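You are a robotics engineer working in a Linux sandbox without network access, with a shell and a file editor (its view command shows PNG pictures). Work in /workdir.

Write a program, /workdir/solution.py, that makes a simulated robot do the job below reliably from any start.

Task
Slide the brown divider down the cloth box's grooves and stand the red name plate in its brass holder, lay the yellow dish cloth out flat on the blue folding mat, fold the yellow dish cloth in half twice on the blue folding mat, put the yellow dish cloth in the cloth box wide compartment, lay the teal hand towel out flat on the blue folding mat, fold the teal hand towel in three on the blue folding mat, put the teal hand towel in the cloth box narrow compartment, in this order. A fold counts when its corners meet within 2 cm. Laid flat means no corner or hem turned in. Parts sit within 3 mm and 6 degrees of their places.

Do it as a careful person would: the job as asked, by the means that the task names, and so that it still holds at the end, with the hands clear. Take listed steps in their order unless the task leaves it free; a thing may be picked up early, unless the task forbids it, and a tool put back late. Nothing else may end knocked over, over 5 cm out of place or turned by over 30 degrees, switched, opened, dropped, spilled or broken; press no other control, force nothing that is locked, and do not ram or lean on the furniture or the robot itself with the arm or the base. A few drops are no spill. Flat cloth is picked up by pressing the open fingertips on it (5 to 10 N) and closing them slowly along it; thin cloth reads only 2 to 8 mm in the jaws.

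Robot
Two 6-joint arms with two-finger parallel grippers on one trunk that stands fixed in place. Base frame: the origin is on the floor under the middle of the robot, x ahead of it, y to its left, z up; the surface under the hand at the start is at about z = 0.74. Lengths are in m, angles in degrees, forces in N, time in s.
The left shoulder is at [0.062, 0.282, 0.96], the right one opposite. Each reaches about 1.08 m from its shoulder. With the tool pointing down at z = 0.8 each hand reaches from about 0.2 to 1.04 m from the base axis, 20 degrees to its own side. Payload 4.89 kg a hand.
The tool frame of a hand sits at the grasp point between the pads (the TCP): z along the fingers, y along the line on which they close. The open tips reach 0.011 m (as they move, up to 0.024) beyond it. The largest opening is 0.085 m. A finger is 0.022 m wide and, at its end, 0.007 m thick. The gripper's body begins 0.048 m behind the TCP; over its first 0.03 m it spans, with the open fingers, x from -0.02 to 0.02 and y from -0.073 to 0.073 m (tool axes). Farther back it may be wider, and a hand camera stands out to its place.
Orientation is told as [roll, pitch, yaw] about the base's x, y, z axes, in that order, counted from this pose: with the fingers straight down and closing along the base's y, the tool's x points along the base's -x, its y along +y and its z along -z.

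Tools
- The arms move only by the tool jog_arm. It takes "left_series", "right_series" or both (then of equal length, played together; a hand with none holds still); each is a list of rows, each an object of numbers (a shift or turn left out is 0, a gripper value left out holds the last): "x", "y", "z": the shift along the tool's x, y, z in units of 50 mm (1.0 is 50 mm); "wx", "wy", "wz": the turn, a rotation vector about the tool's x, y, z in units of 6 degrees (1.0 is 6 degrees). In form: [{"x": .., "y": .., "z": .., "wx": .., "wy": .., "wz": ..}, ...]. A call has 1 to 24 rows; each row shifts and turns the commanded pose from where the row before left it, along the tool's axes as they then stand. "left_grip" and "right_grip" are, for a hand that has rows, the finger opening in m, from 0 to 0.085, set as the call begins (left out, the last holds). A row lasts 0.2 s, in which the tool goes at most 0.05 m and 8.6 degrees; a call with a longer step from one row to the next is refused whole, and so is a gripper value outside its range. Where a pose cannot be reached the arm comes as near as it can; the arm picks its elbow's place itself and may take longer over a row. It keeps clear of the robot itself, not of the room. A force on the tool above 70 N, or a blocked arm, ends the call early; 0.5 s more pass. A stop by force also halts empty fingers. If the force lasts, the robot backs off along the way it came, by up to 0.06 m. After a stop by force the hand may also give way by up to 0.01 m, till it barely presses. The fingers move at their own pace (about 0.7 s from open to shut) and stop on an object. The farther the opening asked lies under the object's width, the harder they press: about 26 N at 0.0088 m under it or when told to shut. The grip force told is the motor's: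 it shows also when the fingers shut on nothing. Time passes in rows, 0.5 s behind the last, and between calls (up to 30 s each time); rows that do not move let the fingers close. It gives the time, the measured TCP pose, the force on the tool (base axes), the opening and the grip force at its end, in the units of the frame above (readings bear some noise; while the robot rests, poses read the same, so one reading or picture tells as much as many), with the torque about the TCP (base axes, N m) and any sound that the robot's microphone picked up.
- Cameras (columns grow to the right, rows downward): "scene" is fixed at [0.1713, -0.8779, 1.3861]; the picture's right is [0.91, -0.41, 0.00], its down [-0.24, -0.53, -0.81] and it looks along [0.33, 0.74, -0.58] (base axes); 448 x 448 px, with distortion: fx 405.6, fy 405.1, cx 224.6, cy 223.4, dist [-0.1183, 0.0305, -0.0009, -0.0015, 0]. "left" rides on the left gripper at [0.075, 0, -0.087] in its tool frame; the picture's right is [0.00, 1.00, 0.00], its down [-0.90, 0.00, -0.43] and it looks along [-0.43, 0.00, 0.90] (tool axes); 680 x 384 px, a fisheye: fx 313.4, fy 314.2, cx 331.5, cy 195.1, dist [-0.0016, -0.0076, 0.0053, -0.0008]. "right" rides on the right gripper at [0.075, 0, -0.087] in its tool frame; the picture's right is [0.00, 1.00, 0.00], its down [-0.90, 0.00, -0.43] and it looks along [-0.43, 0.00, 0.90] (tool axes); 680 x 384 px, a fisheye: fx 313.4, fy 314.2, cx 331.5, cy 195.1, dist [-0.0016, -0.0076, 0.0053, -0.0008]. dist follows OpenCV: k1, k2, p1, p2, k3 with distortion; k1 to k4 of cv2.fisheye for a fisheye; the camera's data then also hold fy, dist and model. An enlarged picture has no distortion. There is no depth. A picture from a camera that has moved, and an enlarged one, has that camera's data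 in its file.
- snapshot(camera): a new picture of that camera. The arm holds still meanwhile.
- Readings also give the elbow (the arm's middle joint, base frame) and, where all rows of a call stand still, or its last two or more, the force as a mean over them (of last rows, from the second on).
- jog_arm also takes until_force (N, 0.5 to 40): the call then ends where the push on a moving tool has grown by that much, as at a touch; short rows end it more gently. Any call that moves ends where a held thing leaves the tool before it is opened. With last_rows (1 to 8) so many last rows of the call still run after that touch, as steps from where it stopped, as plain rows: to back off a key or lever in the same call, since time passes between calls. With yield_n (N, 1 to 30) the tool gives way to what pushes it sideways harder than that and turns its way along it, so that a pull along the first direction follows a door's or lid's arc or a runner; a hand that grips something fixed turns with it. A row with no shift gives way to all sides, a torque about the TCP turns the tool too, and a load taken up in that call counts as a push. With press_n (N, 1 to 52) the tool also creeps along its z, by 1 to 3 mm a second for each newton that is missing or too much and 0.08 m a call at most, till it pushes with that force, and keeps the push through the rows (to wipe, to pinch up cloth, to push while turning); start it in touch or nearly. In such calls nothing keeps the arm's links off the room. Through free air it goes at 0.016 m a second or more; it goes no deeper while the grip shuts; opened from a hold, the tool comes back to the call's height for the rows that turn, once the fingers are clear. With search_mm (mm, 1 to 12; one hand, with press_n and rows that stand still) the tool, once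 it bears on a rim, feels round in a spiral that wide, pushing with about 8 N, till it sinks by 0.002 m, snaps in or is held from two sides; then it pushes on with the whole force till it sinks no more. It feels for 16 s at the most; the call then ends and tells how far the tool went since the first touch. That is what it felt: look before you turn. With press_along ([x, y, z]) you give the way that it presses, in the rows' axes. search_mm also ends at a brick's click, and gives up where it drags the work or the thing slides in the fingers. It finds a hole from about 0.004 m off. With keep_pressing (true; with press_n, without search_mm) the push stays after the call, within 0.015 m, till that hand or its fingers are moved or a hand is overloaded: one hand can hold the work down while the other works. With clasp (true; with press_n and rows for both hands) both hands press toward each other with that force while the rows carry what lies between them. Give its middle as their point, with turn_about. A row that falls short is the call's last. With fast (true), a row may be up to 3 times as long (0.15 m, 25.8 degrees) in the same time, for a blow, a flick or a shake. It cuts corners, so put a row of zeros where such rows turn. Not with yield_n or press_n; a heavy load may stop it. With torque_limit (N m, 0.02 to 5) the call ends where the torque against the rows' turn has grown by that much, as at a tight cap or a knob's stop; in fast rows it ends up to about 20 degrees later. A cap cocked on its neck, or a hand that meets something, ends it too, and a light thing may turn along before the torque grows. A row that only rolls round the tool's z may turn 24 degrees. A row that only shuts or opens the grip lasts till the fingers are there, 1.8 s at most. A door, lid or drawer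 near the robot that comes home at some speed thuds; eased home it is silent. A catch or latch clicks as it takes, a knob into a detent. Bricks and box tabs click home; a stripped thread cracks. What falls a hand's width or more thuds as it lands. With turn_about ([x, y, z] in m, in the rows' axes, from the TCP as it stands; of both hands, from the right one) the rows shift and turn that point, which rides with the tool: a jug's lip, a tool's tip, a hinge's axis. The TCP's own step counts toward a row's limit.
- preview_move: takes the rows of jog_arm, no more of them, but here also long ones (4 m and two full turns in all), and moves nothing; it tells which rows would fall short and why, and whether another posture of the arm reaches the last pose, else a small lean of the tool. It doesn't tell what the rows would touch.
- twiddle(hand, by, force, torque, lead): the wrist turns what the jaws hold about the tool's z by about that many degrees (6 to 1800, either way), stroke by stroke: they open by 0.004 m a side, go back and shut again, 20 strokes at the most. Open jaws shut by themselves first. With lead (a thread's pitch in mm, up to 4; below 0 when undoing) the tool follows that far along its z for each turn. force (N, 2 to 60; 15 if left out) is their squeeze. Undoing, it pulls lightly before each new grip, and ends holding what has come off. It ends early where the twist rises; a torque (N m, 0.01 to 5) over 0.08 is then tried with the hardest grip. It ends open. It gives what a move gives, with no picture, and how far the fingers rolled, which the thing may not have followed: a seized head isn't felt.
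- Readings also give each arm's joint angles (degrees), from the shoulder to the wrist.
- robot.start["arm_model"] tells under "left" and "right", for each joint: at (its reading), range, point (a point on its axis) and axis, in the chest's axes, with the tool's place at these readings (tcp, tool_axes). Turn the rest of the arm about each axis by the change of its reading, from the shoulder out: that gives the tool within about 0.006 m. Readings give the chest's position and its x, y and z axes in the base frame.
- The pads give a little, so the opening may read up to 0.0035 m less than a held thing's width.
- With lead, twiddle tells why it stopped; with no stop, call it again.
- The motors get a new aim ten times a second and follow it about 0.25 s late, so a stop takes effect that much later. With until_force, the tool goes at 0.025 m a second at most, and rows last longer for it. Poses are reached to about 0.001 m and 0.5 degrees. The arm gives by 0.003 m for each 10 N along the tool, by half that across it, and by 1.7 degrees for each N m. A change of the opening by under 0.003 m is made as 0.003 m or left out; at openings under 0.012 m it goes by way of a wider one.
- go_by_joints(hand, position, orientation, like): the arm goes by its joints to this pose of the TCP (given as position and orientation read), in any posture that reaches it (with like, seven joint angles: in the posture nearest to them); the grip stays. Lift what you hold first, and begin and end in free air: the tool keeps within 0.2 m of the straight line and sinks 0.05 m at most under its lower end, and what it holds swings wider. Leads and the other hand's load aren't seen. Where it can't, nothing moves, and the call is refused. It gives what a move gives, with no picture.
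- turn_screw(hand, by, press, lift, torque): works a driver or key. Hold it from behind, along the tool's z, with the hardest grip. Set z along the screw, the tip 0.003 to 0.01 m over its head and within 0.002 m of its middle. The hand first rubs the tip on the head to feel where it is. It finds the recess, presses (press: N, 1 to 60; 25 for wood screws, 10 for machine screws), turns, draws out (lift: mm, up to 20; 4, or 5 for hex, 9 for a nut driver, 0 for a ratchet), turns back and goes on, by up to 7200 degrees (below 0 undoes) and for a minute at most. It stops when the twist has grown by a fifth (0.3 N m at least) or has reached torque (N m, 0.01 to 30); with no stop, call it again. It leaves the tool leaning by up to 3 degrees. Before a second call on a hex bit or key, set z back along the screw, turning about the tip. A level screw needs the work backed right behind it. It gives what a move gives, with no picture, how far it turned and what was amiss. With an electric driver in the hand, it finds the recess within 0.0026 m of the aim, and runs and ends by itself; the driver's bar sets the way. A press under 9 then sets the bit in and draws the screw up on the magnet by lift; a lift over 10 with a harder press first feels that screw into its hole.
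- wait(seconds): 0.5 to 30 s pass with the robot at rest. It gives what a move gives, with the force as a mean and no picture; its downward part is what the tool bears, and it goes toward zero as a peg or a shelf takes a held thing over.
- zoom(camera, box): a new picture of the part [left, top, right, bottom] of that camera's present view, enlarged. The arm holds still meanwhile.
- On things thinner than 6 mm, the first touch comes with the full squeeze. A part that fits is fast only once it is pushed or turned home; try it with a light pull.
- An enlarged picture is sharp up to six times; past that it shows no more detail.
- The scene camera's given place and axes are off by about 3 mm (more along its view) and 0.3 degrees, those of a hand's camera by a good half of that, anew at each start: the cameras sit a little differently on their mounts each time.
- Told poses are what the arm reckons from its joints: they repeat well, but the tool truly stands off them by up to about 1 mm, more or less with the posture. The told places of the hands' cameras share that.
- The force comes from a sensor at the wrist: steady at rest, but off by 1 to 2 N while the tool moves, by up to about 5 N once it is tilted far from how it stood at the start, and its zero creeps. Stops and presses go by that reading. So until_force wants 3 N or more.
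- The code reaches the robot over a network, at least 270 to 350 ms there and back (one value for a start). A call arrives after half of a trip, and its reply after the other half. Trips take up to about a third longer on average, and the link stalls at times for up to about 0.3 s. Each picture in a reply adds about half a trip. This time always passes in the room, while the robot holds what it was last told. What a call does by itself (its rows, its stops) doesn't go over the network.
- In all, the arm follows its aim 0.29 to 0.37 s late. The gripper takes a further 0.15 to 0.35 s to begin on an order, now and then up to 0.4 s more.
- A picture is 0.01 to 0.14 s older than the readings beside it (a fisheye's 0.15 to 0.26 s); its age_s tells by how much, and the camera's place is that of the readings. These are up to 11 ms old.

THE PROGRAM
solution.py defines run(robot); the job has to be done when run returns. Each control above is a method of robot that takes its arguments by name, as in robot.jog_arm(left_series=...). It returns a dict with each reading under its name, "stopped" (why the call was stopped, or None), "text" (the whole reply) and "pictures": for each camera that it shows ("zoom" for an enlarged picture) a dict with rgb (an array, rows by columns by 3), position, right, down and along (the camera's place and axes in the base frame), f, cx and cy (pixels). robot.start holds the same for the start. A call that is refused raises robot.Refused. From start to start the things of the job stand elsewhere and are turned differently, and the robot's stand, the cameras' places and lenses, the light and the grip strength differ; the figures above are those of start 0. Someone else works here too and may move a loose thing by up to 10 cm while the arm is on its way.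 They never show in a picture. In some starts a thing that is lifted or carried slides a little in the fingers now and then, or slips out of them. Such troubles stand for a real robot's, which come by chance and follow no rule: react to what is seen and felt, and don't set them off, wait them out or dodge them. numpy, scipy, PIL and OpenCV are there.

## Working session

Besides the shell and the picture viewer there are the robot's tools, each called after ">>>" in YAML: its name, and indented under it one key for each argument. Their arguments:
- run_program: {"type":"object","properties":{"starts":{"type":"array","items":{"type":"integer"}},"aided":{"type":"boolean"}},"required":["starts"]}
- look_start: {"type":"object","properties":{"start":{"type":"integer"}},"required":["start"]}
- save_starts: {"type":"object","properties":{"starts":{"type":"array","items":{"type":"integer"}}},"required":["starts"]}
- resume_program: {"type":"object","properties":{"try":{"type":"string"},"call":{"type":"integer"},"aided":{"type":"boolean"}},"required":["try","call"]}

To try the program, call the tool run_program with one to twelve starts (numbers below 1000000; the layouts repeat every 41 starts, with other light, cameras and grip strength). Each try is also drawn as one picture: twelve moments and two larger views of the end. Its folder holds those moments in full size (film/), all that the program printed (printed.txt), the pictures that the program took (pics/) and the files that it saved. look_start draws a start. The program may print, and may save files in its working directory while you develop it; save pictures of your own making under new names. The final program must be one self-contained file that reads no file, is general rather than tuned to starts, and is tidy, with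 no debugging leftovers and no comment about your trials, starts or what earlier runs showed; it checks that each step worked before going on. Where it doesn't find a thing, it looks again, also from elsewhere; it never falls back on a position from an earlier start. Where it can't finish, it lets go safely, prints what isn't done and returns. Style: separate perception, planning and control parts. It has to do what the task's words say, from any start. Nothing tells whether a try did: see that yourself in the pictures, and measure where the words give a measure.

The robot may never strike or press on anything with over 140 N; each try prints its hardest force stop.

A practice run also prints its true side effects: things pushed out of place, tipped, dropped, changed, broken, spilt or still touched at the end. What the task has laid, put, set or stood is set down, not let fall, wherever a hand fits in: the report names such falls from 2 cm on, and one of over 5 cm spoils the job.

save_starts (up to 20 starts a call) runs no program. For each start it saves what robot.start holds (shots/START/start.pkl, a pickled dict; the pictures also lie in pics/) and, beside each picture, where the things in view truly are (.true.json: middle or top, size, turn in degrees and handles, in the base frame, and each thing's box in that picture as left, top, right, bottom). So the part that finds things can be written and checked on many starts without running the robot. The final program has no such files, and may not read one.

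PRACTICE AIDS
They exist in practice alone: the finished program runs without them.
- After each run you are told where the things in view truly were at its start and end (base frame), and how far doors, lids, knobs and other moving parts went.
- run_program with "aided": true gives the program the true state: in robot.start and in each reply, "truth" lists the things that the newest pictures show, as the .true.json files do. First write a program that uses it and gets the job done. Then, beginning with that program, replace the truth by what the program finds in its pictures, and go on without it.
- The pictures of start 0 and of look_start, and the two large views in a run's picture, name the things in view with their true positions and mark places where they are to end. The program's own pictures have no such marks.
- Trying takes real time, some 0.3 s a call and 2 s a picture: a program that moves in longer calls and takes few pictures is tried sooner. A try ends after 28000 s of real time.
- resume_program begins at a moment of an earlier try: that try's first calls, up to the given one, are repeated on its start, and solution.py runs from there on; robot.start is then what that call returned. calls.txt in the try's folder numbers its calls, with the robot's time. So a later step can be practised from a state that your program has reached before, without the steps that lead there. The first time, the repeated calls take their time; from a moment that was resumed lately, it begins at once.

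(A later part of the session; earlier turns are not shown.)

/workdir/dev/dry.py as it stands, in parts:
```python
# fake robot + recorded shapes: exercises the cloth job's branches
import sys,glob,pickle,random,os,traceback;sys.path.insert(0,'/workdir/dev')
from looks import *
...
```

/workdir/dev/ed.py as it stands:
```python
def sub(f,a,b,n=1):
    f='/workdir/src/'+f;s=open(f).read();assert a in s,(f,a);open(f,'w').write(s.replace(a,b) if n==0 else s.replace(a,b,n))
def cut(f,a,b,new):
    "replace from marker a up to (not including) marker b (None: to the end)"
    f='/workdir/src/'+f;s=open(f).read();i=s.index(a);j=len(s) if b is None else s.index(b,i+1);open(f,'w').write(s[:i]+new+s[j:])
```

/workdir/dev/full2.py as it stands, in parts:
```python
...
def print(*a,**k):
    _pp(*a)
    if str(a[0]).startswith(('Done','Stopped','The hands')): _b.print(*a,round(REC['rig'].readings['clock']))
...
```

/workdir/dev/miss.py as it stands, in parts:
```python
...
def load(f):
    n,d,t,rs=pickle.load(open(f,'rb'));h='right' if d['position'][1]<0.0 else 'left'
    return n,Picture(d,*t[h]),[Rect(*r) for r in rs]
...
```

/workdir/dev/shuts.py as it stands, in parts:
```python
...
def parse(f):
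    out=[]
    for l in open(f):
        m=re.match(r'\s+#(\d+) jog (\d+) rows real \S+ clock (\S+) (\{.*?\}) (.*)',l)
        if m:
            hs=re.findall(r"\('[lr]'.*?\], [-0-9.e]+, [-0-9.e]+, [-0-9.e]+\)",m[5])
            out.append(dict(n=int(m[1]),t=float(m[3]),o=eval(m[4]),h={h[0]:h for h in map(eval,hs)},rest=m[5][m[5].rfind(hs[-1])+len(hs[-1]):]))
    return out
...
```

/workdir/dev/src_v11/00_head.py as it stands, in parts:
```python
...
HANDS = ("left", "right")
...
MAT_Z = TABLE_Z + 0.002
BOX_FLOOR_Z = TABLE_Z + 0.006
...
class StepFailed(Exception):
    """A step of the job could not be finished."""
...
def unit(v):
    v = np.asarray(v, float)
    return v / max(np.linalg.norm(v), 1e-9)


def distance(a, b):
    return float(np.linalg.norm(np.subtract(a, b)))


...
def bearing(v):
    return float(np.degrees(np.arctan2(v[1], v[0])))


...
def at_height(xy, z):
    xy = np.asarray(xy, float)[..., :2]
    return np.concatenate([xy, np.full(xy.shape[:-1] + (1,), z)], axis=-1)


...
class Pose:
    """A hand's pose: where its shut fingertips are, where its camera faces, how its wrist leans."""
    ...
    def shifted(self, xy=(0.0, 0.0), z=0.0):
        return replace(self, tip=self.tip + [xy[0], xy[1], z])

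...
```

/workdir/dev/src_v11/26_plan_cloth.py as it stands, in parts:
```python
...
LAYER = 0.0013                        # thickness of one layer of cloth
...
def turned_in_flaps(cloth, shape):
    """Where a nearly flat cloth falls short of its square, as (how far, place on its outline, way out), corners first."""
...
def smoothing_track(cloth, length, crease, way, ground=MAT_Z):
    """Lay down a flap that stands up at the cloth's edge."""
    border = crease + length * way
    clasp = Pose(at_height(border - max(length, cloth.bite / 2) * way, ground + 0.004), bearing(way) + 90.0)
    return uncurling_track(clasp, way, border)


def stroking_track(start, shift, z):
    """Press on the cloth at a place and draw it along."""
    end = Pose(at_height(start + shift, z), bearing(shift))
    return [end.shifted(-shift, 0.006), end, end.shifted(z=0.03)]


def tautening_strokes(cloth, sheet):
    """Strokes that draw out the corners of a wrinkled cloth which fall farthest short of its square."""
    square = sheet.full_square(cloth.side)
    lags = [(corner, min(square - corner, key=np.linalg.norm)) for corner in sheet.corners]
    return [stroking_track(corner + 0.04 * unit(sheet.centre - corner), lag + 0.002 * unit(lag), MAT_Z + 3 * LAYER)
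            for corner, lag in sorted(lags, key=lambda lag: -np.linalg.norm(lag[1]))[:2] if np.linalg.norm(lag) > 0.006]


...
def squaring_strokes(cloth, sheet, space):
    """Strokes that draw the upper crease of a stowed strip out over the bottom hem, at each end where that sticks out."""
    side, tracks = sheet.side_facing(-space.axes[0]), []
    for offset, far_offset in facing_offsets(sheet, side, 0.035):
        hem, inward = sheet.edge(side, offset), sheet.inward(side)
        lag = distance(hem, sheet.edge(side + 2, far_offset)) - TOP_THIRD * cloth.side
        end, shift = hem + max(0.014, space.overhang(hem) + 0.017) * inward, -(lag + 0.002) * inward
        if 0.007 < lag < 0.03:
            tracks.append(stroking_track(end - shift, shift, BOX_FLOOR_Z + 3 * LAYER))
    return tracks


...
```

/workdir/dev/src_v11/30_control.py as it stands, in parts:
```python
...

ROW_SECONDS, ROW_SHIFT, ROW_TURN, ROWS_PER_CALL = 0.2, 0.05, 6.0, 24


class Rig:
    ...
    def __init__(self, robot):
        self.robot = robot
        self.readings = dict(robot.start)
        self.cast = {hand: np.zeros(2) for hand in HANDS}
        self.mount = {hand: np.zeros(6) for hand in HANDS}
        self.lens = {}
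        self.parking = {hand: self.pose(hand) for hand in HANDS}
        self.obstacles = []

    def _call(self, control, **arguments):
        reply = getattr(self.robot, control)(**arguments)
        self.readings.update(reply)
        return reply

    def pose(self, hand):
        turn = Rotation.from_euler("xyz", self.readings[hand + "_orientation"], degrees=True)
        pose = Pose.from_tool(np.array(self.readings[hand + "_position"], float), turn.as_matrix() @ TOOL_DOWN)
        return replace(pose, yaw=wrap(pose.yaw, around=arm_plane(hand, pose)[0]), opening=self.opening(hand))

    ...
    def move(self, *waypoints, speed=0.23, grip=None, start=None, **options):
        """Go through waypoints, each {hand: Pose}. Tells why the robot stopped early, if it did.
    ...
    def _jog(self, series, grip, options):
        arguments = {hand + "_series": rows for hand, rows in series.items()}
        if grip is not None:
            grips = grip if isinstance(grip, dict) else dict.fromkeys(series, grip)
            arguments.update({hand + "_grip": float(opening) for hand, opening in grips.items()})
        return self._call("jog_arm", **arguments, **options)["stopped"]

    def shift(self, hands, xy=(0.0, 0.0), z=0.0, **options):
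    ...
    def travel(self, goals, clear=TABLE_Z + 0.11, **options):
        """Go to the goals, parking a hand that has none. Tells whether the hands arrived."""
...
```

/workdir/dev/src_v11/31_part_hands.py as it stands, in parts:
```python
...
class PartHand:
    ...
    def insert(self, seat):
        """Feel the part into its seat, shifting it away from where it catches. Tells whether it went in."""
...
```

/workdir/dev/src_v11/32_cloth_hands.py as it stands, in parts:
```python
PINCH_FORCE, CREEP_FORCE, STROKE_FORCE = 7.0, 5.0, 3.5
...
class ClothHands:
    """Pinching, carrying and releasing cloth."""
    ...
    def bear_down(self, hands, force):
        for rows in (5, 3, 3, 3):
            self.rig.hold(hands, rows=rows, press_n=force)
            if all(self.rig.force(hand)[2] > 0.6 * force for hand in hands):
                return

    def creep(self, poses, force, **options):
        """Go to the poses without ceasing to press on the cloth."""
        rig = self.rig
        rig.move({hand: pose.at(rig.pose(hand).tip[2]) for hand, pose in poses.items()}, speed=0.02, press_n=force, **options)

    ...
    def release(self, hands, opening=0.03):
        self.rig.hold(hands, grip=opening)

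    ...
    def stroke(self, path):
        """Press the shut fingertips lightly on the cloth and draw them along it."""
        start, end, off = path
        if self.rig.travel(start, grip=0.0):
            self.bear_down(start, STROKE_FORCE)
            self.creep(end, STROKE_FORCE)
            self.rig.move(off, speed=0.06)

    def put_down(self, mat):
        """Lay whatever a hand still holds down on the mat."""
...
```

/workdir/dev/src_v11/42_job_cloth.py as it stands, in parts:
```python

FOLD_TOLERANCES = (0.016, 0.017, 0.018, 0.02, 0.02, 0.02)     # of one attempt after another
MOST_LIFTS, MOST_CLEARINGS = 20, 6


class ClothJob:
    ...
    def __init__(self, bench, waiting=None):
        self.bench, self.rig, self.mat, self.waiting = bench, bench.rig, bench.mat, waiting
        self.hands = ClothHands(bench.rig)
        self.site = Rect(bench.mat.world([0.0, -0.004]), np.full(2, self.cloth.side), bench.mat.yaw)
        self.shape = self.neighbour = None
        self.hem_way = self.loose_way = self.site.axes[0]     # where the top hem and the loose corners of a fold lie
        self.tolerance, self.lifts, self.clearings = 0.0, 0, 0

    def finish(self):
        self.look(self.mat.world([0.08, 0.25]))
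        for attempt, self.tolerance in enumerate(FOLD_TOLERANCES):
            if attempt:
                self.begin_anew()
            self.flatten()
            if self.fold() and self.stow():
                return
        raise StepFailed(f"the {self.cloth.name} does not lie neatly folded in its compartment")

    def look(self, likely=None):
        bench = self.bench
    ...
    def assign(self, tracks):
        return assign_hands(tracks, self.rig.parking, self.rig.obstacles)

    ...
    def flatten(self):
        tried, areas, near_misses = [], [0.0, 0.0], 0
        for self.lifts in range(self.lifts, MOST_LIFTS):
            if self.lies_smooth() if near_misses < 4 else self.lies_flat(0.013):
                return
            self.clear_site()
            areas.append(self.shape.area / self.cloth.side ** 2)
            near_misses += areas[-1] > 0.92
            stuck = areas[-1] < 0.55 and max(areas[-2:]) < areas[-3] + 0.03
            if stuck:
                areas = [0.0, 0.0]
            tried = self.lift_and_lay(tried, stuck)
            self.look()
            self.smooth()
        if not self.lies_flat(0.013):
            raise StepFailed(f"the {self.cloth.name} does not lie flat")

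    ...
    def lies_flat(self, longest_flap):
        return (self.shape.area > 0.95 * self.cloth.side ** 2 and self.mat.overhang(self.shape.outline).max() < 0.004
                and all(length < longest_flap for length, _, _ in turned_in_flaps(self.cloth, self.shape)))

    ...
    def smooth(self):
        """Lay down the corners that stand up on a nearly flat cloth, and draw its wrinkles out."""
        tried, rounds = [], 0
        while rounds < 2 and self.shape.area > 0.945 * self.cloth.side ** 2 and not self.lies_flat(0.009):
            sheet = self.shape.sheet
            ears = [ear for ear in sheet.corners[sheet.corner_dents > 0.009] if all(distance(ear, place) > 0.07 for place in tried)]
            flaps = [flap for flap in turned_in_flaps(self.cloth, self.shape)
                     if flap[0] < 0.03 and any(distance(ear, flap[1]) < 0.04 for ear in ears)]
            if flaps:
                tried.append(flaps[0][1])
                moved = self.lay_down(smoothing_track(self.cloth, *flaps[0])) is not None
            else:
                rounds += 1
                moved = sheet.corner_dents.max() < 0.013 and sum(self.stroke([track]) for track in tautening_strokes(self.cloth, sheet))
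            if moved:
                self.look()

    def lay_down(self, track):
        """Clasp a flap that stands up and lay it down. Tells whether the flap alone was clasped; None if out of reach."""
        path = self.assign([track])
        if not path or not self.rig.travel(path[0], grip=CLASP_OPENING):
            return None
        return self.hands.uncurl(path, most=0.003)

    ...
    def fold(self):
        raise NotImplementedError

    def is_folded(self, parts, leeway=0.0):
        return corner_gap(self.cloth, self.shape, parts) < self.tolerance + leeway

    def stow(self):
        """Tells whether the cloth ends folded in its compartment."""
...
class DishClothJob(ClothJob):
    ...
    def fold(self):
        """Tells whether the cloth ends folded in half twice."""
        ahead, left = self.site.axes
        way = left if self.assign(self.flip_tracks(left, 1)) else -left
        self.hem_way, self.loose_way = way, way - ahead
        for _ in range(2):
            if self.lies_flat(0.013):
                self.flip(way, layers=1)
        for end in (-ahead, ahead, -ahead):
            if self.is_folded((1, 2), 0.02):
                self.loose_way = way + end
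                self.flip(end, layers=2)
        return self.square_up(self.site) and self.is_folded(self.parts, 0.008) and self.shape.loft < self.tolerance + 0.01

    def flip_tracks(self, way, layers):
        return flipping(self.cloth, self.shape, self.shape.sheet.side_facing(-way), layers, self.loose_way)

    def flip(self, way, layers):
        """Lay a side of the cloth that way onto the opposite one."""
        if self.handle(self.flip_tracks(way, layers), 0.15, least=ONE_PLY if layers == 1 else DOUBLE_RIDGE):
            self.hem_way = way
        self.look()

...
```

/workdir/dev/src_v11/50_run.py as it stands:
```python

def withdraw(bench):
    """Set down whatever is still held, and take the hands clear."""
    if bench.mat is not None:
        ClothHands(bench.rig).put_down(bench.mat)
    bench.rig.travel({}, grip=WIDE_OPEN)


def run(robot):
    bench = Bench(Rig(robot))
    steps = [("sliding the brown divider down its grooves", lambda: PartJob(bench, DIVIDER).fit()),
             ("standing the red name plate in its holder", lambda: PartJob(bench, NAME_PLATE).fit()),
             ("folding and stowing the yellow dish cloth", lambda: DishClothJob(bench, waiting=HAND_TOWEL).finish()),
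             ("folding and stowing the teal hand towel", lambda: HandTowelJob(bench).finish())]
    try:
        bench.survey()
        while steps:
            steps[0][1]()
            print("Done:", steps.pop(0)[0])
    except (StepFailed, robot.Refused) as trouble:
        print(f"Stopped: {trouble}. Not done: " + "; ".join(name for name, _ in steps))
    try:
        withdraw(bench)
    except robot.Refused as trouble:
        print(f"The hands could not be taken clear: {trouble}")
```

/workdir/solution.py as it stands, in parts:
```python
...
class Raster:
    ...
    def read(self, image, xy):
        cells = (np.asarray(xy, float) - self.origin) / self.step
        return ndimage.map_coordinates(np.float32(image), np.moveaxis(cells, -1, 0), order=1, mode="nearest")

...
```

```bash
cd /workdir; cat > /tmp/e.py <<'EOF'
import sys;sys.path.insert(0,'/workdir/dev')
from ed import *
# strokes
sub('26_plan_cloth.py','''    """Press on the cloth at a place and draw it along."""
    end = Pose(at_height(start + shift, z), bearing(shift))
    return [end.shifted(-shift, 0.006), end, end.shifted(z=0.03)]''','''    """Press the cloth down to that height at a place, and draw it along."""
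    end = Pose(at_height(start + shift, z), bearing(shift))
    return [end.shifted(-shift, 0.016), end.shifted(-shift), end, end.shifted(z=0.03)]''')
sub('26_plan_cloth.py','lag + 0.002 * unit(lag), MAT_Z + 3 * LAYER)','lag + 0.002 * unit(lag), MAT_Z + 0.6 * LAYER)')
sub('26_plan_cloth.py','shift, BOX_FLOOR_Z + 3 * LAYER))','shift, BOX_FLOOR_Z + 2 * LAYER))')
sub('32_cloth_hands.py','''        start, end, off = path
        if self.rig.travel(start, grip=0.0):
            self.bear_down(start, STROKE_FORCE)
            self.creep(end, STROKE_FORCE)
            self.rig.move(off, speed=0.06)''','''        rig, (hovering, start, end, off) = self.rig, path
        if rig.travel(hovering, grip=0.0):
            if not rig.move(start, speed=0.03):
                self.bear_down(start, STROKE_FORCE)
                self.creep(end, STROKE_FORCE)
            rig.move(off, speed=0.06)''')
# overload guard and clock
sub('30_control.py','''0.2, 0.05, 6.0, 24
''','''0.2, 0.05, 6.0, 24
MOST_OVERLOADS = 3                    # within a minute
''')
sub('30_control.py','''        self.obstacles = []

''','''        self.obstacles = []
        self.overloads = []

''')
sub('30_control.py','''    def pose(self, hand):''','''    def clock(self):
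        return self.readings["clock"]

    def pose(self, hand):''')
sub('30_control.py','''        return self._call("jog_arm", **arguments, **options)["stopped"]
''','''        stopped = self._call("jog_arm", **arguments, **options)["stopped"]
        if stopped and not options:
            self.overloads = [time for time in self.overloads if time > self.clock() - 60.0] + [self.clock()]
            if len(self.overloads) > MOST_OVERLOADS:
                self.overloads = []
                raise StepFailed("a hand keeps being held back")
        return stopped
''')
sub('42_job_cloth.py','''FOLD_TOLERANCES = (0.016, 0.017, 0.018, 0.02, 0.02, 0.02)     # of one attempt after another
MOST_LIFTS, MOST_CLEARINGS = 20, 6
''','''FOLD_TOLERANCES = (0.016, 0.017, 0.018) + 7 * (0.02,)         # of one attempt after another
PATIENCE = 2700.0                                             # seconds after which no cloth is lifted anew
MOST_CLEARINGS = 6
''')
sub('42_job_cloth.py','self.tolerance, self.lifts, self.clearings = 0.0, 0, 0','self.tolerance, self.clearings = 0.0, 0')
sub('42_job_cloth.py','''            if self.fold() and self.stow():
                return
''','''            if self.fold() and self.stow():
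                return
            if self.rig.clock() > PATIENCE:
                break
''')
sub('42_job_cloth.py','for self.lifts in range(self.lifts, MOST_LIFTS):','while self.rig.clock() < PATIENCE:')
sub('42_job_cloth.py','''        for end in (-ahead, ahead, -ahead):
            if self.is_folded((1, 2), 0.02):
                self.loose_way = way + end
                self.flip(end, layers=2)
''','''        if self.is_folded((1, 2), 0.02):
            end = -ahead if self.assign(self.flip_tracks(-ahead, 2)) else ahead
            self.loose_way = way + end
            self.flip(end, layers=2)
''')
cut('42_job_cloth.py','        tried, rounds = [], 0','            flaps = [flap','''        tried, rounds = [], 0
        while rounds < 2 and self.shape.area > 0.945 * self.cloth.side ** 2 and not self.lies_flat(0.009):
            sheet = self.shape.sheet
            ears = [(ear, dent) for ear, dent in zip(sheet.corners, sheet.corner_dents)
                    if dent > 0.009 and all(distance(ear, place) > 0.07 or dent < before - 0.003 for place, before in tried)]
''')
cut('42_job_cloth.py','            flaps = [flap','            else:\n                rounds','''            flaps = [(flap, ear) for flap, ear in product(turned_in_flaps(self.cloth, self.shape), ears)
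                     if flap[0] < 0.03 and distance(ear[0], flap[1]) < 0.04]
            if flaps:
                flap, ear = flaps[0]
                tried.append(ear)
                moved = self.lay_down(smoothing_track(self.cloth, *flap)) is not None
''')
sub('50_run.py','''        ClothHands(bench.rig).put_down(bench.mat)
''','''        ClothHands(bench.rig).put_down(bench.mat)
''')
sub('50_run.py','''    except robot.Refused as trouble:
        print(f"The hands could not be taken clear: {trouble}")''','''    except (StepFailed, robot.Refused) as trouble:
        ClothHands(bench.rig).release(HANDS)
        print(f"The hands could not be taken clear: {trouble}")
''')
EOF
python3 /tmp/e.py && sed -i 's/        return dict(s.r,stopped=None)\r\?$/        s.r["clock"]+=3;return dict(s.r,stopped=None)/' dev/dry.py && dev/build.sh && (timeout 200 python3 dev/dry.py 2 | head -40); grep -n "def corner_dents" -A12 src/16_cloth.py; grep -n "corner_dents" src/16_cloth.py; ls runs | tail -14; ls runs/080_start106 | head -20; grep -h -i "stop" runs/080_start10[0-6]/calls.txt | sed 's/[0-9.]\+/N/g' | cut -c1-150 | sort | uniq -c | sort -rn | head
```

```text
built
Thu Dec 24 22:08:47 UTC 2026
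072_start22 0 done 88
072_start22 1 done 600
072_start63 0 the yellow dish cloth does not lie neatly folded in its compartment 911
072_start63 1 the yellow dish cloth does not lie flat 914
072_start16 0 done 57
072_start16 1 the teal hand towel offers no edge to take it by 158
072_start21 0 the teal hand towel does not lie neatly folded in its compartment 936
072_start21 1 the teal hand towel does not lie neatly folded in its compartment 939
unrun 1838             self.rig.shift(hands, z=0.002, grip=0.0)
unrun 1848             return None
unrun 1892             return False
unrun 1903         A hand whose end of the hem has lain down by itself holds that end in place meanwhile.
unrun 1904         Tells whether any hand got hold of the hem.
unrun 2212                 raise StepFailed(f"the {self.waiting.name} does not come free of the {self.cloth.name}")
unrun 2272             return None
unrun 2285         raise NotImplementedError
unrun 2305         raise NotImplementedError
unrun 2309         raise NotImplementedError
unrun 2373                 laid = self.lay_down(topping_track(self.cloth, self.shape, self.hem_way, self.loose_way))
unrun 2374                 self.look(space.centre)
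unrun 2375                 down = bool(laid) and self.corners_are_down()
211:    def corner_dents(self):
212-        return outside(self.outline, self.corners)
213-
214-    @property
215-    def side_dents(self):
216-        return np.array([outside(self.outline, np.linspace(*self.ends(side), 31)[3:-3]).max() for side in range(4)])
217-
218-
219-def corner_gap(cloth, shape, parts):
220-    """How far the corners of a cloth folded into so many parts along and across may be from meeting, by its outline."""
221-    sheet = shape.sheet
222-    parts = np.roll(np.tile(parts, 2), int(np.argmax([sheet.depth(1), sheet.depth(0)])))
223-    gaps = np.abs(sheet.lengths - cloth.side / parts) * np.where(parts > 1, 2.0, 1.4)
211:    def corner_dents(self):
224:    return max(gaps.max(), 4.0 * sheet.side_dents.max(), 2.0 * sheet.corner_dents.max())
079_start5
079_start8
080_start100
080_start101
080_start102
080_start103
080_start104
080_start105
080_start106
080_start107
080_start108
080_start109
080_start110
080_start111
calls.txt
film
film.png
log.txt
look_00.pkl
look_01.pkl
look_02.pkl
look_03.pkl
look_04.pkl
look_05.pkl
look_06.pkl
look_07.pkl
look_08.pkl
look_09.pkl
look_10.pkl
look_11.pkl
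look_12.pkl
look_13.pkl
look_14.pkl
look_15.pkl
```

```bash
cd /workdir; cat dev/st.py; awk 'length>130{print FILENAME": "FNR": "length}' src/*.py | head -40; python3 - <<'EOF'
import re,ast
s=open('/workdir/solution.py').read()
t=ast.parse(s)
names=set()
for n in ast.walk(t):
    if isinstance(n,(ast.FunctionDef,ast.ClassDef)): names.add(n.name)
for n in t.body:
    if isinstance(n,ast.Assign):
        for x in ast.walk(n.targets[0]):
            if isinstance(x,ast.Name): names.add(x.id)
    if isinstance(n,(ast.Import,ast.ImportFrom)):
        for a in n.names: names.add(a.asname or a.name)
print([n for n in names if len(re.findall(r'\b'+n+r'\b',s))<2])
EOF
```

```text
import sys,re,ast
for p in sys.argv[1:]:
    L=open(p+'/log.txt').read().split('\n');cl='';ln=''
    for i,l in enumerate(L):
        if l.startswith('LOOK'): cl=l.split()[2];ln=re.search(r'len (\[.*?\])',l)[1]
        if l.startswith('NOTE FIX'):
            o={}
            for m in L[i+1:i+12]:
                if m.startswith(('NOTE','LOOK','RISE')): break
                if 'press_n' not in m: continue
                for h,t,y,f in re.findall(r"\('(\w)', (\[.*?\]), ([-\d.]+), \[.*?\], (\[.*?\])",m):
                    o.setdefault(h,['y%s'%y]).append('%.1f:%.0f%s'%(1000*(ast.literal_eval(t)[2]-(0.746 if cl=='t' and ast.literal_eval(t)[1]<-0.2 and '24' in ln and min(map(float,ln[1:-1].split()))<120 else 0.742)),ast.literal_eval(f)[2],'!' if 'stopped in' in m else ''))
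            nx=next((re.search(r'len (\[.*?\])',m)[1] for m in L[i:] if m.startswith('LOOK')),'')
            print(p[5:],cl,ln,'->',nx,' | '.join(h+' '+' '.join(v) for h,v in o.items()))
src/13_parts.py: 94: 131
src/20_plan_arm.py: 132: 132
src/26_plan_cloth.py: 213: 136
src/26_plan_cloth.py: 310: 131
src/26_plan_cloth.py: 363: 142
src/42_job_cloth.py: 107: 134
src/42_job_cloth.py: 137: 136
['CAMERA_CLEAR_ROWS']
```

```bash
cd /workdir; python3 dev/st.py runs/080_start* | cut -c1-220; sed -n 94p src/13_parts.py; sed -n 132p src/20_plan_arm.py; grep -n "def alike" -B22 -A14 src/13_parts.py; grep -n "NAME_PLATE =" src/*.py; grep -h "stopped" runs/080_start10[0-6]/log.txt runs/080_start109/log.txt runs/080_start11*/log.txt | grep -v "until_force\|press_n" | cut -c1-260 | head; ls runs/080_start106/pics | head -50 | tr '\n' ' '; python3 -c "
import json,glob
f=sorted(glob.glob('/workdir/shots/0/pics/*scene*.true.json'))[0]
print(json.dumps(json.load(open(f)))[:2500])"
```

```text
080_start101 y [261. 285. 294. 291.] -> [269. 284. 290. 291.] r y5.5 1.5:0 1.2:4 1.2:14
080_start101 y [261. 285. 294. 291.] -> [269. 284. 290. 291.] l y-7.6 8.0:1 6.2:1 4.4:2 3.3:2 1.8:1
080_start102 y [298. 276. 251. 287.] -> [288. 285. 283. 281.] l y14.5 3.3:-0 0.5:4 0.6:4
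080_start102 y [298. 276. 251. 287.] -> [288. 285. 283. 281.] l y4.5 4.3:-0 1.1:2 1.0:5 1.2:3
080_start102 t [ 91. 244.  74. 248.] -> [ 75. 247.  76. 248.] r y-1.6 3.5:-0 2.5:5 2.9:4
080_start103 t [ 89. 243.  92. 250.] -> [ 77. 244.  77. 251.] l y-0.7 2.6:4 2.7:3 2.5:4 | r y-0.7 5.1:0 2.9:4 3.2:3
080_start104 t [233. 248. 234. 249.] -> [239. 243. 241. 248.] r y-5.9 3.9:0 1.4:2 1.0:5
080_start104 t [233. 248. 234. 249.] -> [239. 243. 241. 248.] l y-24.4 1.7:1 1.5:4 1.6:2
080_start104 t [239. 243. 241. 248.] -> [241. 243. 239. 249.] r y-13.0 8.7:1 6.0:1 4.3:1 2.1:1 1.4:2
080_start104 t [ 93. 245.  88. 249.] -> [ 77. 246.  74. 251.] l y-4.0 4.3:1 2.9:5 3.0:4 3.1:3 3.1:3 | r y-4.0 7.1:1 6.0:1 3.2:1 2.7:2 2.8:3
080_start106 y [277. 289. 292. 267.] -> [281. 283. 286. 278.] r y74.8 2.8:0 0.9:6 1.1:4
080_start106 y [277. 289. 292. 267.] -> [281. 283. 286. 278.] l y3.5 4.2:1 3.2:1 1.7:3 1.3:18
080_start106 t [ 93. 245.  82. 245.] -> [ 92. 244.  75. 246.] l y-2.1 9.1:1 6.9:1 5.9:1 3.9:1 3.2:3 | r y-1.8 9.0:2 8.0:2 6.9:2 6.0:2 4.5:1
080_start106 t [ 92. 244.  75. 246.] -> [ 77. 243.  77. 247.] r y-1.4 6.6:1 5.9:1 5.0:1 3.9:2 2.8:3
080_start107 y [277. 272. 292. 286.] -> [282. 283. 283. 280.] r y-60.8 7.9:0 3.9:1 1.6:2 1.4:4 1.3:4
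080_start107 y [277. 272. 292. 286.] -> [282. 283. 283. 280.] l y-34.0 6.5:1 4.4:1 1.5:2 1.5:4
080_start107 t [ 93. 244.  83. 245.] ->  r y-1.6 5.7:0 2.6:1 1.5:1 0.7:1 3.3:15!
080_start108 t [ 89. 243.  92. 247.] -> [150. 321. 115. 243.] l y1.6 4.6:0 0.6:0 0.2:4 3.5:2! | r y1.6 4.7:-0 1.3:-0 -0.3:2 1.6:10!
080_start109 y [284. 264. 288. 286.] -> [284. 266. 284. 286.] l y-83.1 2.4:-0 1.1:5 0.9:3
080_start109 y [284. 266. 284. 286.] -> [283. 261. 283. 284.] l y-85.9 2.6:0 0.9:6 1.1:3
080_start109 y [282. 287. 266. 290.] -> [275. 286. 282. 288.] l y15.8 2.9:-1 0.9:9 1.1:4
080_start109 y [282. 287. 266. 290.] -> [275. 286. 282. 288.] l y-15.0 2.7:0 0.7:6 1.1:4
080_start109 y [275. 286. 282. 288.] -> [275. 283. 280. 287.] r y-5.8 2.6:-0 0.9:6 1.1:4
080_start109 t [ 83. 243.  94. 250.] -> [ 83. 246.  78. 248.] r y4.1 3.2:-0 2.3:6 2.7:3
080_start110 y [286. 277. 284. 281.] -> [286. 286. 282. 276.] r y89.1 4.0:0 1.4:1 1.2:3 1.2:3
080_start110 t [ 93. 247.  92. 249.] -> [ 77. 246.  77. 247.] l y0.4 2.9:4 2.9:4 2.9:4 3.4:4 | r y0.1 5.3:0 2.9:2 2.7:3 3.1:3
080_start111 y [281. 285. 270. 288.] -> [280. 282. 266. 288.] l y-2.9 6.5:1 4.9:1 3.0:1 1.7:1 1.3:3
080_start111 y [280. 282. 266. 288.] -> [277. 287. 260. 288.] l y-1.2 6.5:1 4.5:1 2.8:1 1.4:2 1.3:4
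        sharp = cv2.morphologyEx(np.uint8(strength > 0.45 * ndimage.maximum_filter(strength, 7)), cv2.MORPH_CLOSE, np.ones((5, 5)))
                    options.append((sum(3 * tilt[0] + max(tilt) for tilt in tilts) - 100 * min(gap, 0.06) - gap + turn / 200, path))
5-BOX_SIZE, BOX_WALL, BOX_RIM_Z = np.array([0.312, 0.296]), 0.006, TABLE_Z + 0.036
6-PART_THICKNESS = 0.006
7-HALF_TURNS = ((0, 0, 0), (0, 0, 180), (180, 0, 0), (0, 180, 0))
8-
9-
10-@dataclass(frozen=True)
11-class Part:
12-    """A board that is to stand on edge in the box. Its axes run through it, along it and up it."""
13-    name: str
14-    length: float
15-    height: float
16-    colour: object
17-    seat_offset: float        # ahead of the middle of the box
18-    lettering: float = 0.0    # above the middle of both faces
19-
20-    @property
21-    def size(self):
22-        return np.array([PART_THICKNESS, self.length, self.height])
23-
24-    def corners(self, frame):
25-        return frame.world(np.array(list(product((-0.5, 0.5), repeat=3))) * self.size)
26-
27:    def alike(self, frame):
28-        """The frames in which the part looks just as in this one."""
29-        return [frame.moved(turn=turn) for turn in HALF_TURNS[:2 if self.lettering else 4]]
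30-
31-    def seat(self, box):
32-        return Frame(at_height(box.world([self.seat_offset, 0.0]), BOX_FLOOR_Z + self.height / 2),
33-                     rotation([0.0, 0.0, box.yaw]))
34-
35-    def offset(self, frame, other):
36-        """How far the part's corners are apart between two frames, seen from above."""
37-        return min(np.linalg.norm((self.corners(alike) - self.corners(other))[:, :2], axis=1).max()
38-                   for alike in self.alike(frame))
39-
40-
41-DIVIDER = Part("brown divider", 0.282, 0.045, is_brown, -0.0335)
src/13_parts.py:42:NAME_PLATE = Part("red name plate", 0.06, 0.07, is_red, 0.1635, lettering=0.018)
  #295 jog 13 rows real 13.2 clock 557.1 {} ('l', [0.5921, -0.0077, 1.044], -90.0, [0.2, 0.2], [0.0, -0.4, 0.4], 0.0, 22.9, 0.08) ('r', [0.5913, -0.1609, 1.0439], 89.7, [-0.2, 0.1], [0.3, -1.6, -0.5], 0.002, 3.7, 0.22) stopped in row 13 (left hand): the held t
  #249 jog 1 rows real 3.8 clock 518.2 {'left_grip': 0.013, 'right_grip': 0.013} ('l', [0.6835, 0.1258, 0.7455], -89.8, [0.0, -0.1], [0.0, 0.7, 0.3], 0.0129, 0.1, -0.11) ('r', [0.6847, -0.0953, 0.7451], -90.0, [0.5, 0.2], [-0.3, -0.2, -0.2], 0.0129, 0.0, 0.03)
  #181 jog 13 rows real 4.6 clock 343.0 {} ('l', [0.6616, 0.1169, 0.8349], 50.9, [-0.0, -0.0], [1.5, 0.0, -0.5], 0.0007, 0.1, 0.01) ('r', [0.6934, -0.1223, 0.8345], 97.7, [0.2, 0.1], [0.3, 0.7, -0.1], 0.0022, 30.0, -0.1) stopped in row 3 (left hand): the held 
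  #232 jog 1 rows real 4.7 clock 455.2 {'right_grip': 0.013, 'left_grip': 0.013} ('l', [0.7526, 0.1432, 0.7478], 0.3, [6.0, 0.0], [1.5, -0.1, -1.0], 0.0126, 0.1, 0.02) ('r', [0.5906, 0.1454, 0.7467], -0.2, [-6.1, 0.0], [-0.1, -0.4, -0.2], 0.0133, 0.1, 0.05) st
  #335 jog 13 rows real 4.8 clock 678.1 {} ('l', [0.5773, 0.0687, 0.8275], -136.2, [-0.3, 0.4], [1.0, 0.2, -0.4], 0.0, 24.4, -0.01) ('r', [0.5645, -0.1173, 0.8272], 98.3, [-0.1, -0.3], [0.3, 0.6, -0.1], 0.0033, 14.3, -0.07) stopped in row 3 (left hand): the he
  #213 jog 17 rows real 2.1 clock 355.1 {} ('l', [0.6205, 0.3805, 0.9385], -0.2, [4.1, -0.0], [0.3, 0.3, 0.1], 0.0, 16.2, -0.07) ('r', [0.3183, -0.3337, 1.0], 0.2, [0.2, 0.1], [0.0, 0.5, 0.4], 0.0, 18.4, -0.06) stopped in row 5 (left hand): the arm was blocked
  #360 jog 5 rows real 3.8 clock 710.9 {} ('l', [0.6694, 0.3243, 0.9449], -0.1, [-21.3, 0.2], [-0.1, 0.0, -0.6], 0.0299, 0.1, 0.01) ('r', [0.4221, -0.4341, 0.9998], 0.1, [-0.1, 0.2], [-0.2, -0.2, -0.1], 0.0303, 0.1, 0.05) stopped in row 5 (left hand): the arm 
  #131 jog 7 rows real 6.9 clock 218.7 {} ('r', [0.6959, -0.3275, 0.8363], -89.8, [-0.3, -0.2], [-1.4, 0.8, -0.2], 0.0, 34.4, -0.13) stopped in row 7 (right hand): the held thing left the tool; the commanded pose is now the measured one 
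  #370 jog 2 rows real 3.2 clock 743.8 {} ('l', [0.7461, 0.14, 0.7481], -0.1, [6.2, -0.0], [0.2, -0.7, -0.6], 0.0, 30.0, 0.13) ('r', [0.5881, 0.1258, 0.7755], -0.2, [-5.7, 25.0], [-0.9, 0.5, -0.9], 0.0087, 34.2, -0.1) stopped in row 2 (left hand): the arm was 
  #497 jog 1 rows real 9.6 clock 1007.6 {} ('l', [0.649, 0.0084, 0.7491], -89.2, [0.2, 6.1], [0.5, -0.1, -1.5], 0.0, 30.3, 0.0) stopped in row 1 (left hand): the held thing left the tool; the commanded pose is now the measured one ['stops so far: 1']
000_left.json 000_left.png 000_right.json 000_right.png 000_scene.json 000_scene.png 002_right.json 002_right.png 005_left.json 005_left.png 006_right.json 006_right.png 008_left.json 008_left.png 009_right.json 009_right.png 012_left.json 012_left.png 013_right.json 013_right.png 016_right.json 016_right.png 018_zoom.json 018_zoom.png 020_right.json 020_right.png 023_zoom.json 023_zoom.png 025_zoom.json 025_zoom.png 028_zoom.json 028_zoom.png 036_right.json 036_right.png 089_right.json 089_right.png 091_zoom.json 091_zoom.png 094_left.json 094_left.png 097_zoom.json 097_zoom.png 099_zoom.json 099_zoom.png 1010_left.json 1010_left.png 1012_zoom.json 1012_zoom.png 1014_zoom.json 1014_zoom.png {"time_s": 0.0, "things": [{"name": "brown divider", "centre": [0.751, -0.1, 0.768], "size": [0.282, 0.006, 0.045], "yaw": -98.0, "tilt": 0, "foot_top_z": [0.746, 0.791], "box": [280, 175, 325, 242]}, {"name": "red name plate", "centre": [0.81, -0.108, 0.781], "size": [0.06, 0.006, 0.07], "yaw": -98.0, "tilt": 0, "foot_top_z": [0.746, 0.816], "box": [313, 183, 327, 213]}, {"name": "yellow dish cloth", "centre": [0.49, 0.266, 0.76], "corners": [[0.421, 0.26, 0.764], [0.522, 0.184, 0.746], [0.564, 0.331, 0.743], [0.505, 0.369, 0.741]], "top_z": 0.797, "own_corners": [[0.451, 0.293, 0.741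], [0.48, 0.198, 0.747], [0.558, 0.242, 0.741], [0.505, 0.369, 0.741]], "lies_open": 0.23, "box": [150, 156, 193, 182]}, {"name": "blue folding mat", "top": [0.52, -0.03, 0.742], "size": [0.37, 0.35], "yaw": -90.0}, {"name": "cloth box wide compartment", "top": [0.587, -0.38, 0.746], "size": [0.28, 0.179], "yaw": -90.0}, {"name": "teal hand towel", "centre": [0.691, 0.291, 0.754], "corners": [[0.627, 0.211, 0.741], [0.752, 0.17, 0.747], [0.734, 0.39, 0.741], [0.685, 0.426, 0.741]], "top_z": 0.788, "own_corners": [[0.685, 0.426, 0.741], [0.767, 0.296, 0.741], [0.752, 0.17, 0.747], [0.609, 0.3, 0.741]], "lies_open": 0.43, "box": [202, 142, 253, 174]}, {"name": "cloth box narrow compartment", "top": [0.433, -0.38, 0.746], "size": [0.28, 0.113], "yaw": -90.0}, {"name": "cloth box", "centre": [0.535, -0.38, 0.758], "size": [0.296, 0.327, 0.036], "yaw": -90.0, "tilt": 0, "foot_top_z": [0.74, 0.776], "box": [189, 235, 388, 386]}, {"name": "slotted rest", "centre": [0.781, -0.104, 0.749], "size": [0.12, 0.09, 0.018], "yaw": -98.0, "tilt": 0, "foot_top_z": [0.74, 0.758], "box": [286, 194, 332, 226]}]}
```

```bash
cd /workdir; grep -h -o "stopped in.*" runs/080_start1*/log.txt | sed 's/[0-9.]\+/N/g' | cut -c1-170 | sort | uniq -c | sort -rn | head -12; grep -n "" src/13_parts.py | sed -n 92,96p; grep -n "" src/20_plan_arm.py | sed -n 129,133p
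```

```text
     38 stopped in row N (left hand): the force on the tool passed its limit at N N (the readings are from after the stop); the commanded pose is now the measured one ['stops so 
     17 stopped in row N (right hand): the held thing left the tool; the commanded pose is now the measured one 
     10 stopped in row N (right hand): the force on the tool passed its limit at N N (the readings are from after the stop); the commanded pose is now the measured one ['stops so
      6 stopped in row N (left hand): the held thing left the tool; the commanded pose is now the measured one 
      3 stopped in row N (right hand): the held thing left the tool; the commanded pose is now the measured one ['stops so far: N']
      2 stopped in row N (left hand): the arm was blocked; the commanded pose is now the measured one ['the left forearm leant on something, up to N N', 'stops so far: N']
      1 stopped in row N (left hand): the held thing left the tool; the commanded pose is now the measured one ['stops so far: N']
      1 stopped in row N (left hand): the arm was blocked (arm near the other arm); the commanded pose is now the measured one ['stops so far: N']
92:        excess = redness(*colours) - np.median(redness(*colours))
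93:        strength = cv2.GaussianBlur(picture.rgb[..., 0], (0, 0), 1.0) * (1.0 - np.exp(-excess))
94:        sharp = cv2.morphologyEx(np.uint8(strength > 0.45 * ndimage.maximum_filter(strength, 7)), cv2.MORPH_CLOSE, np.ones((5, 5)))
95:        mask = cv2.morphologyEx(sharp & (excess > 0.055), cv2.MORPH_OPEN, np.ones((3, 3)))
96:        count, labels = cv2.connectedComponents(mask)
129:                tilts = [[distance(p.lean, q.lean) for p, q in zip(way, track)] for way, track in zip(choice, tracks)]
130:                turn = sum(abs(way[0].yaw) for way in choice)
131:                if gap >= HAND_CLEARANCE and max(tilt[0] for tilt in tilts) <= MOST_FIRST_LEAN:
132:                    options.append((sum(3 * tilt[0] + max(tilt) for tilt in tilts) - 100 * min(gap, 0.06) - gap + turn / 200, path))
133:            if options and options[-1][0] < 4 * lean:
```

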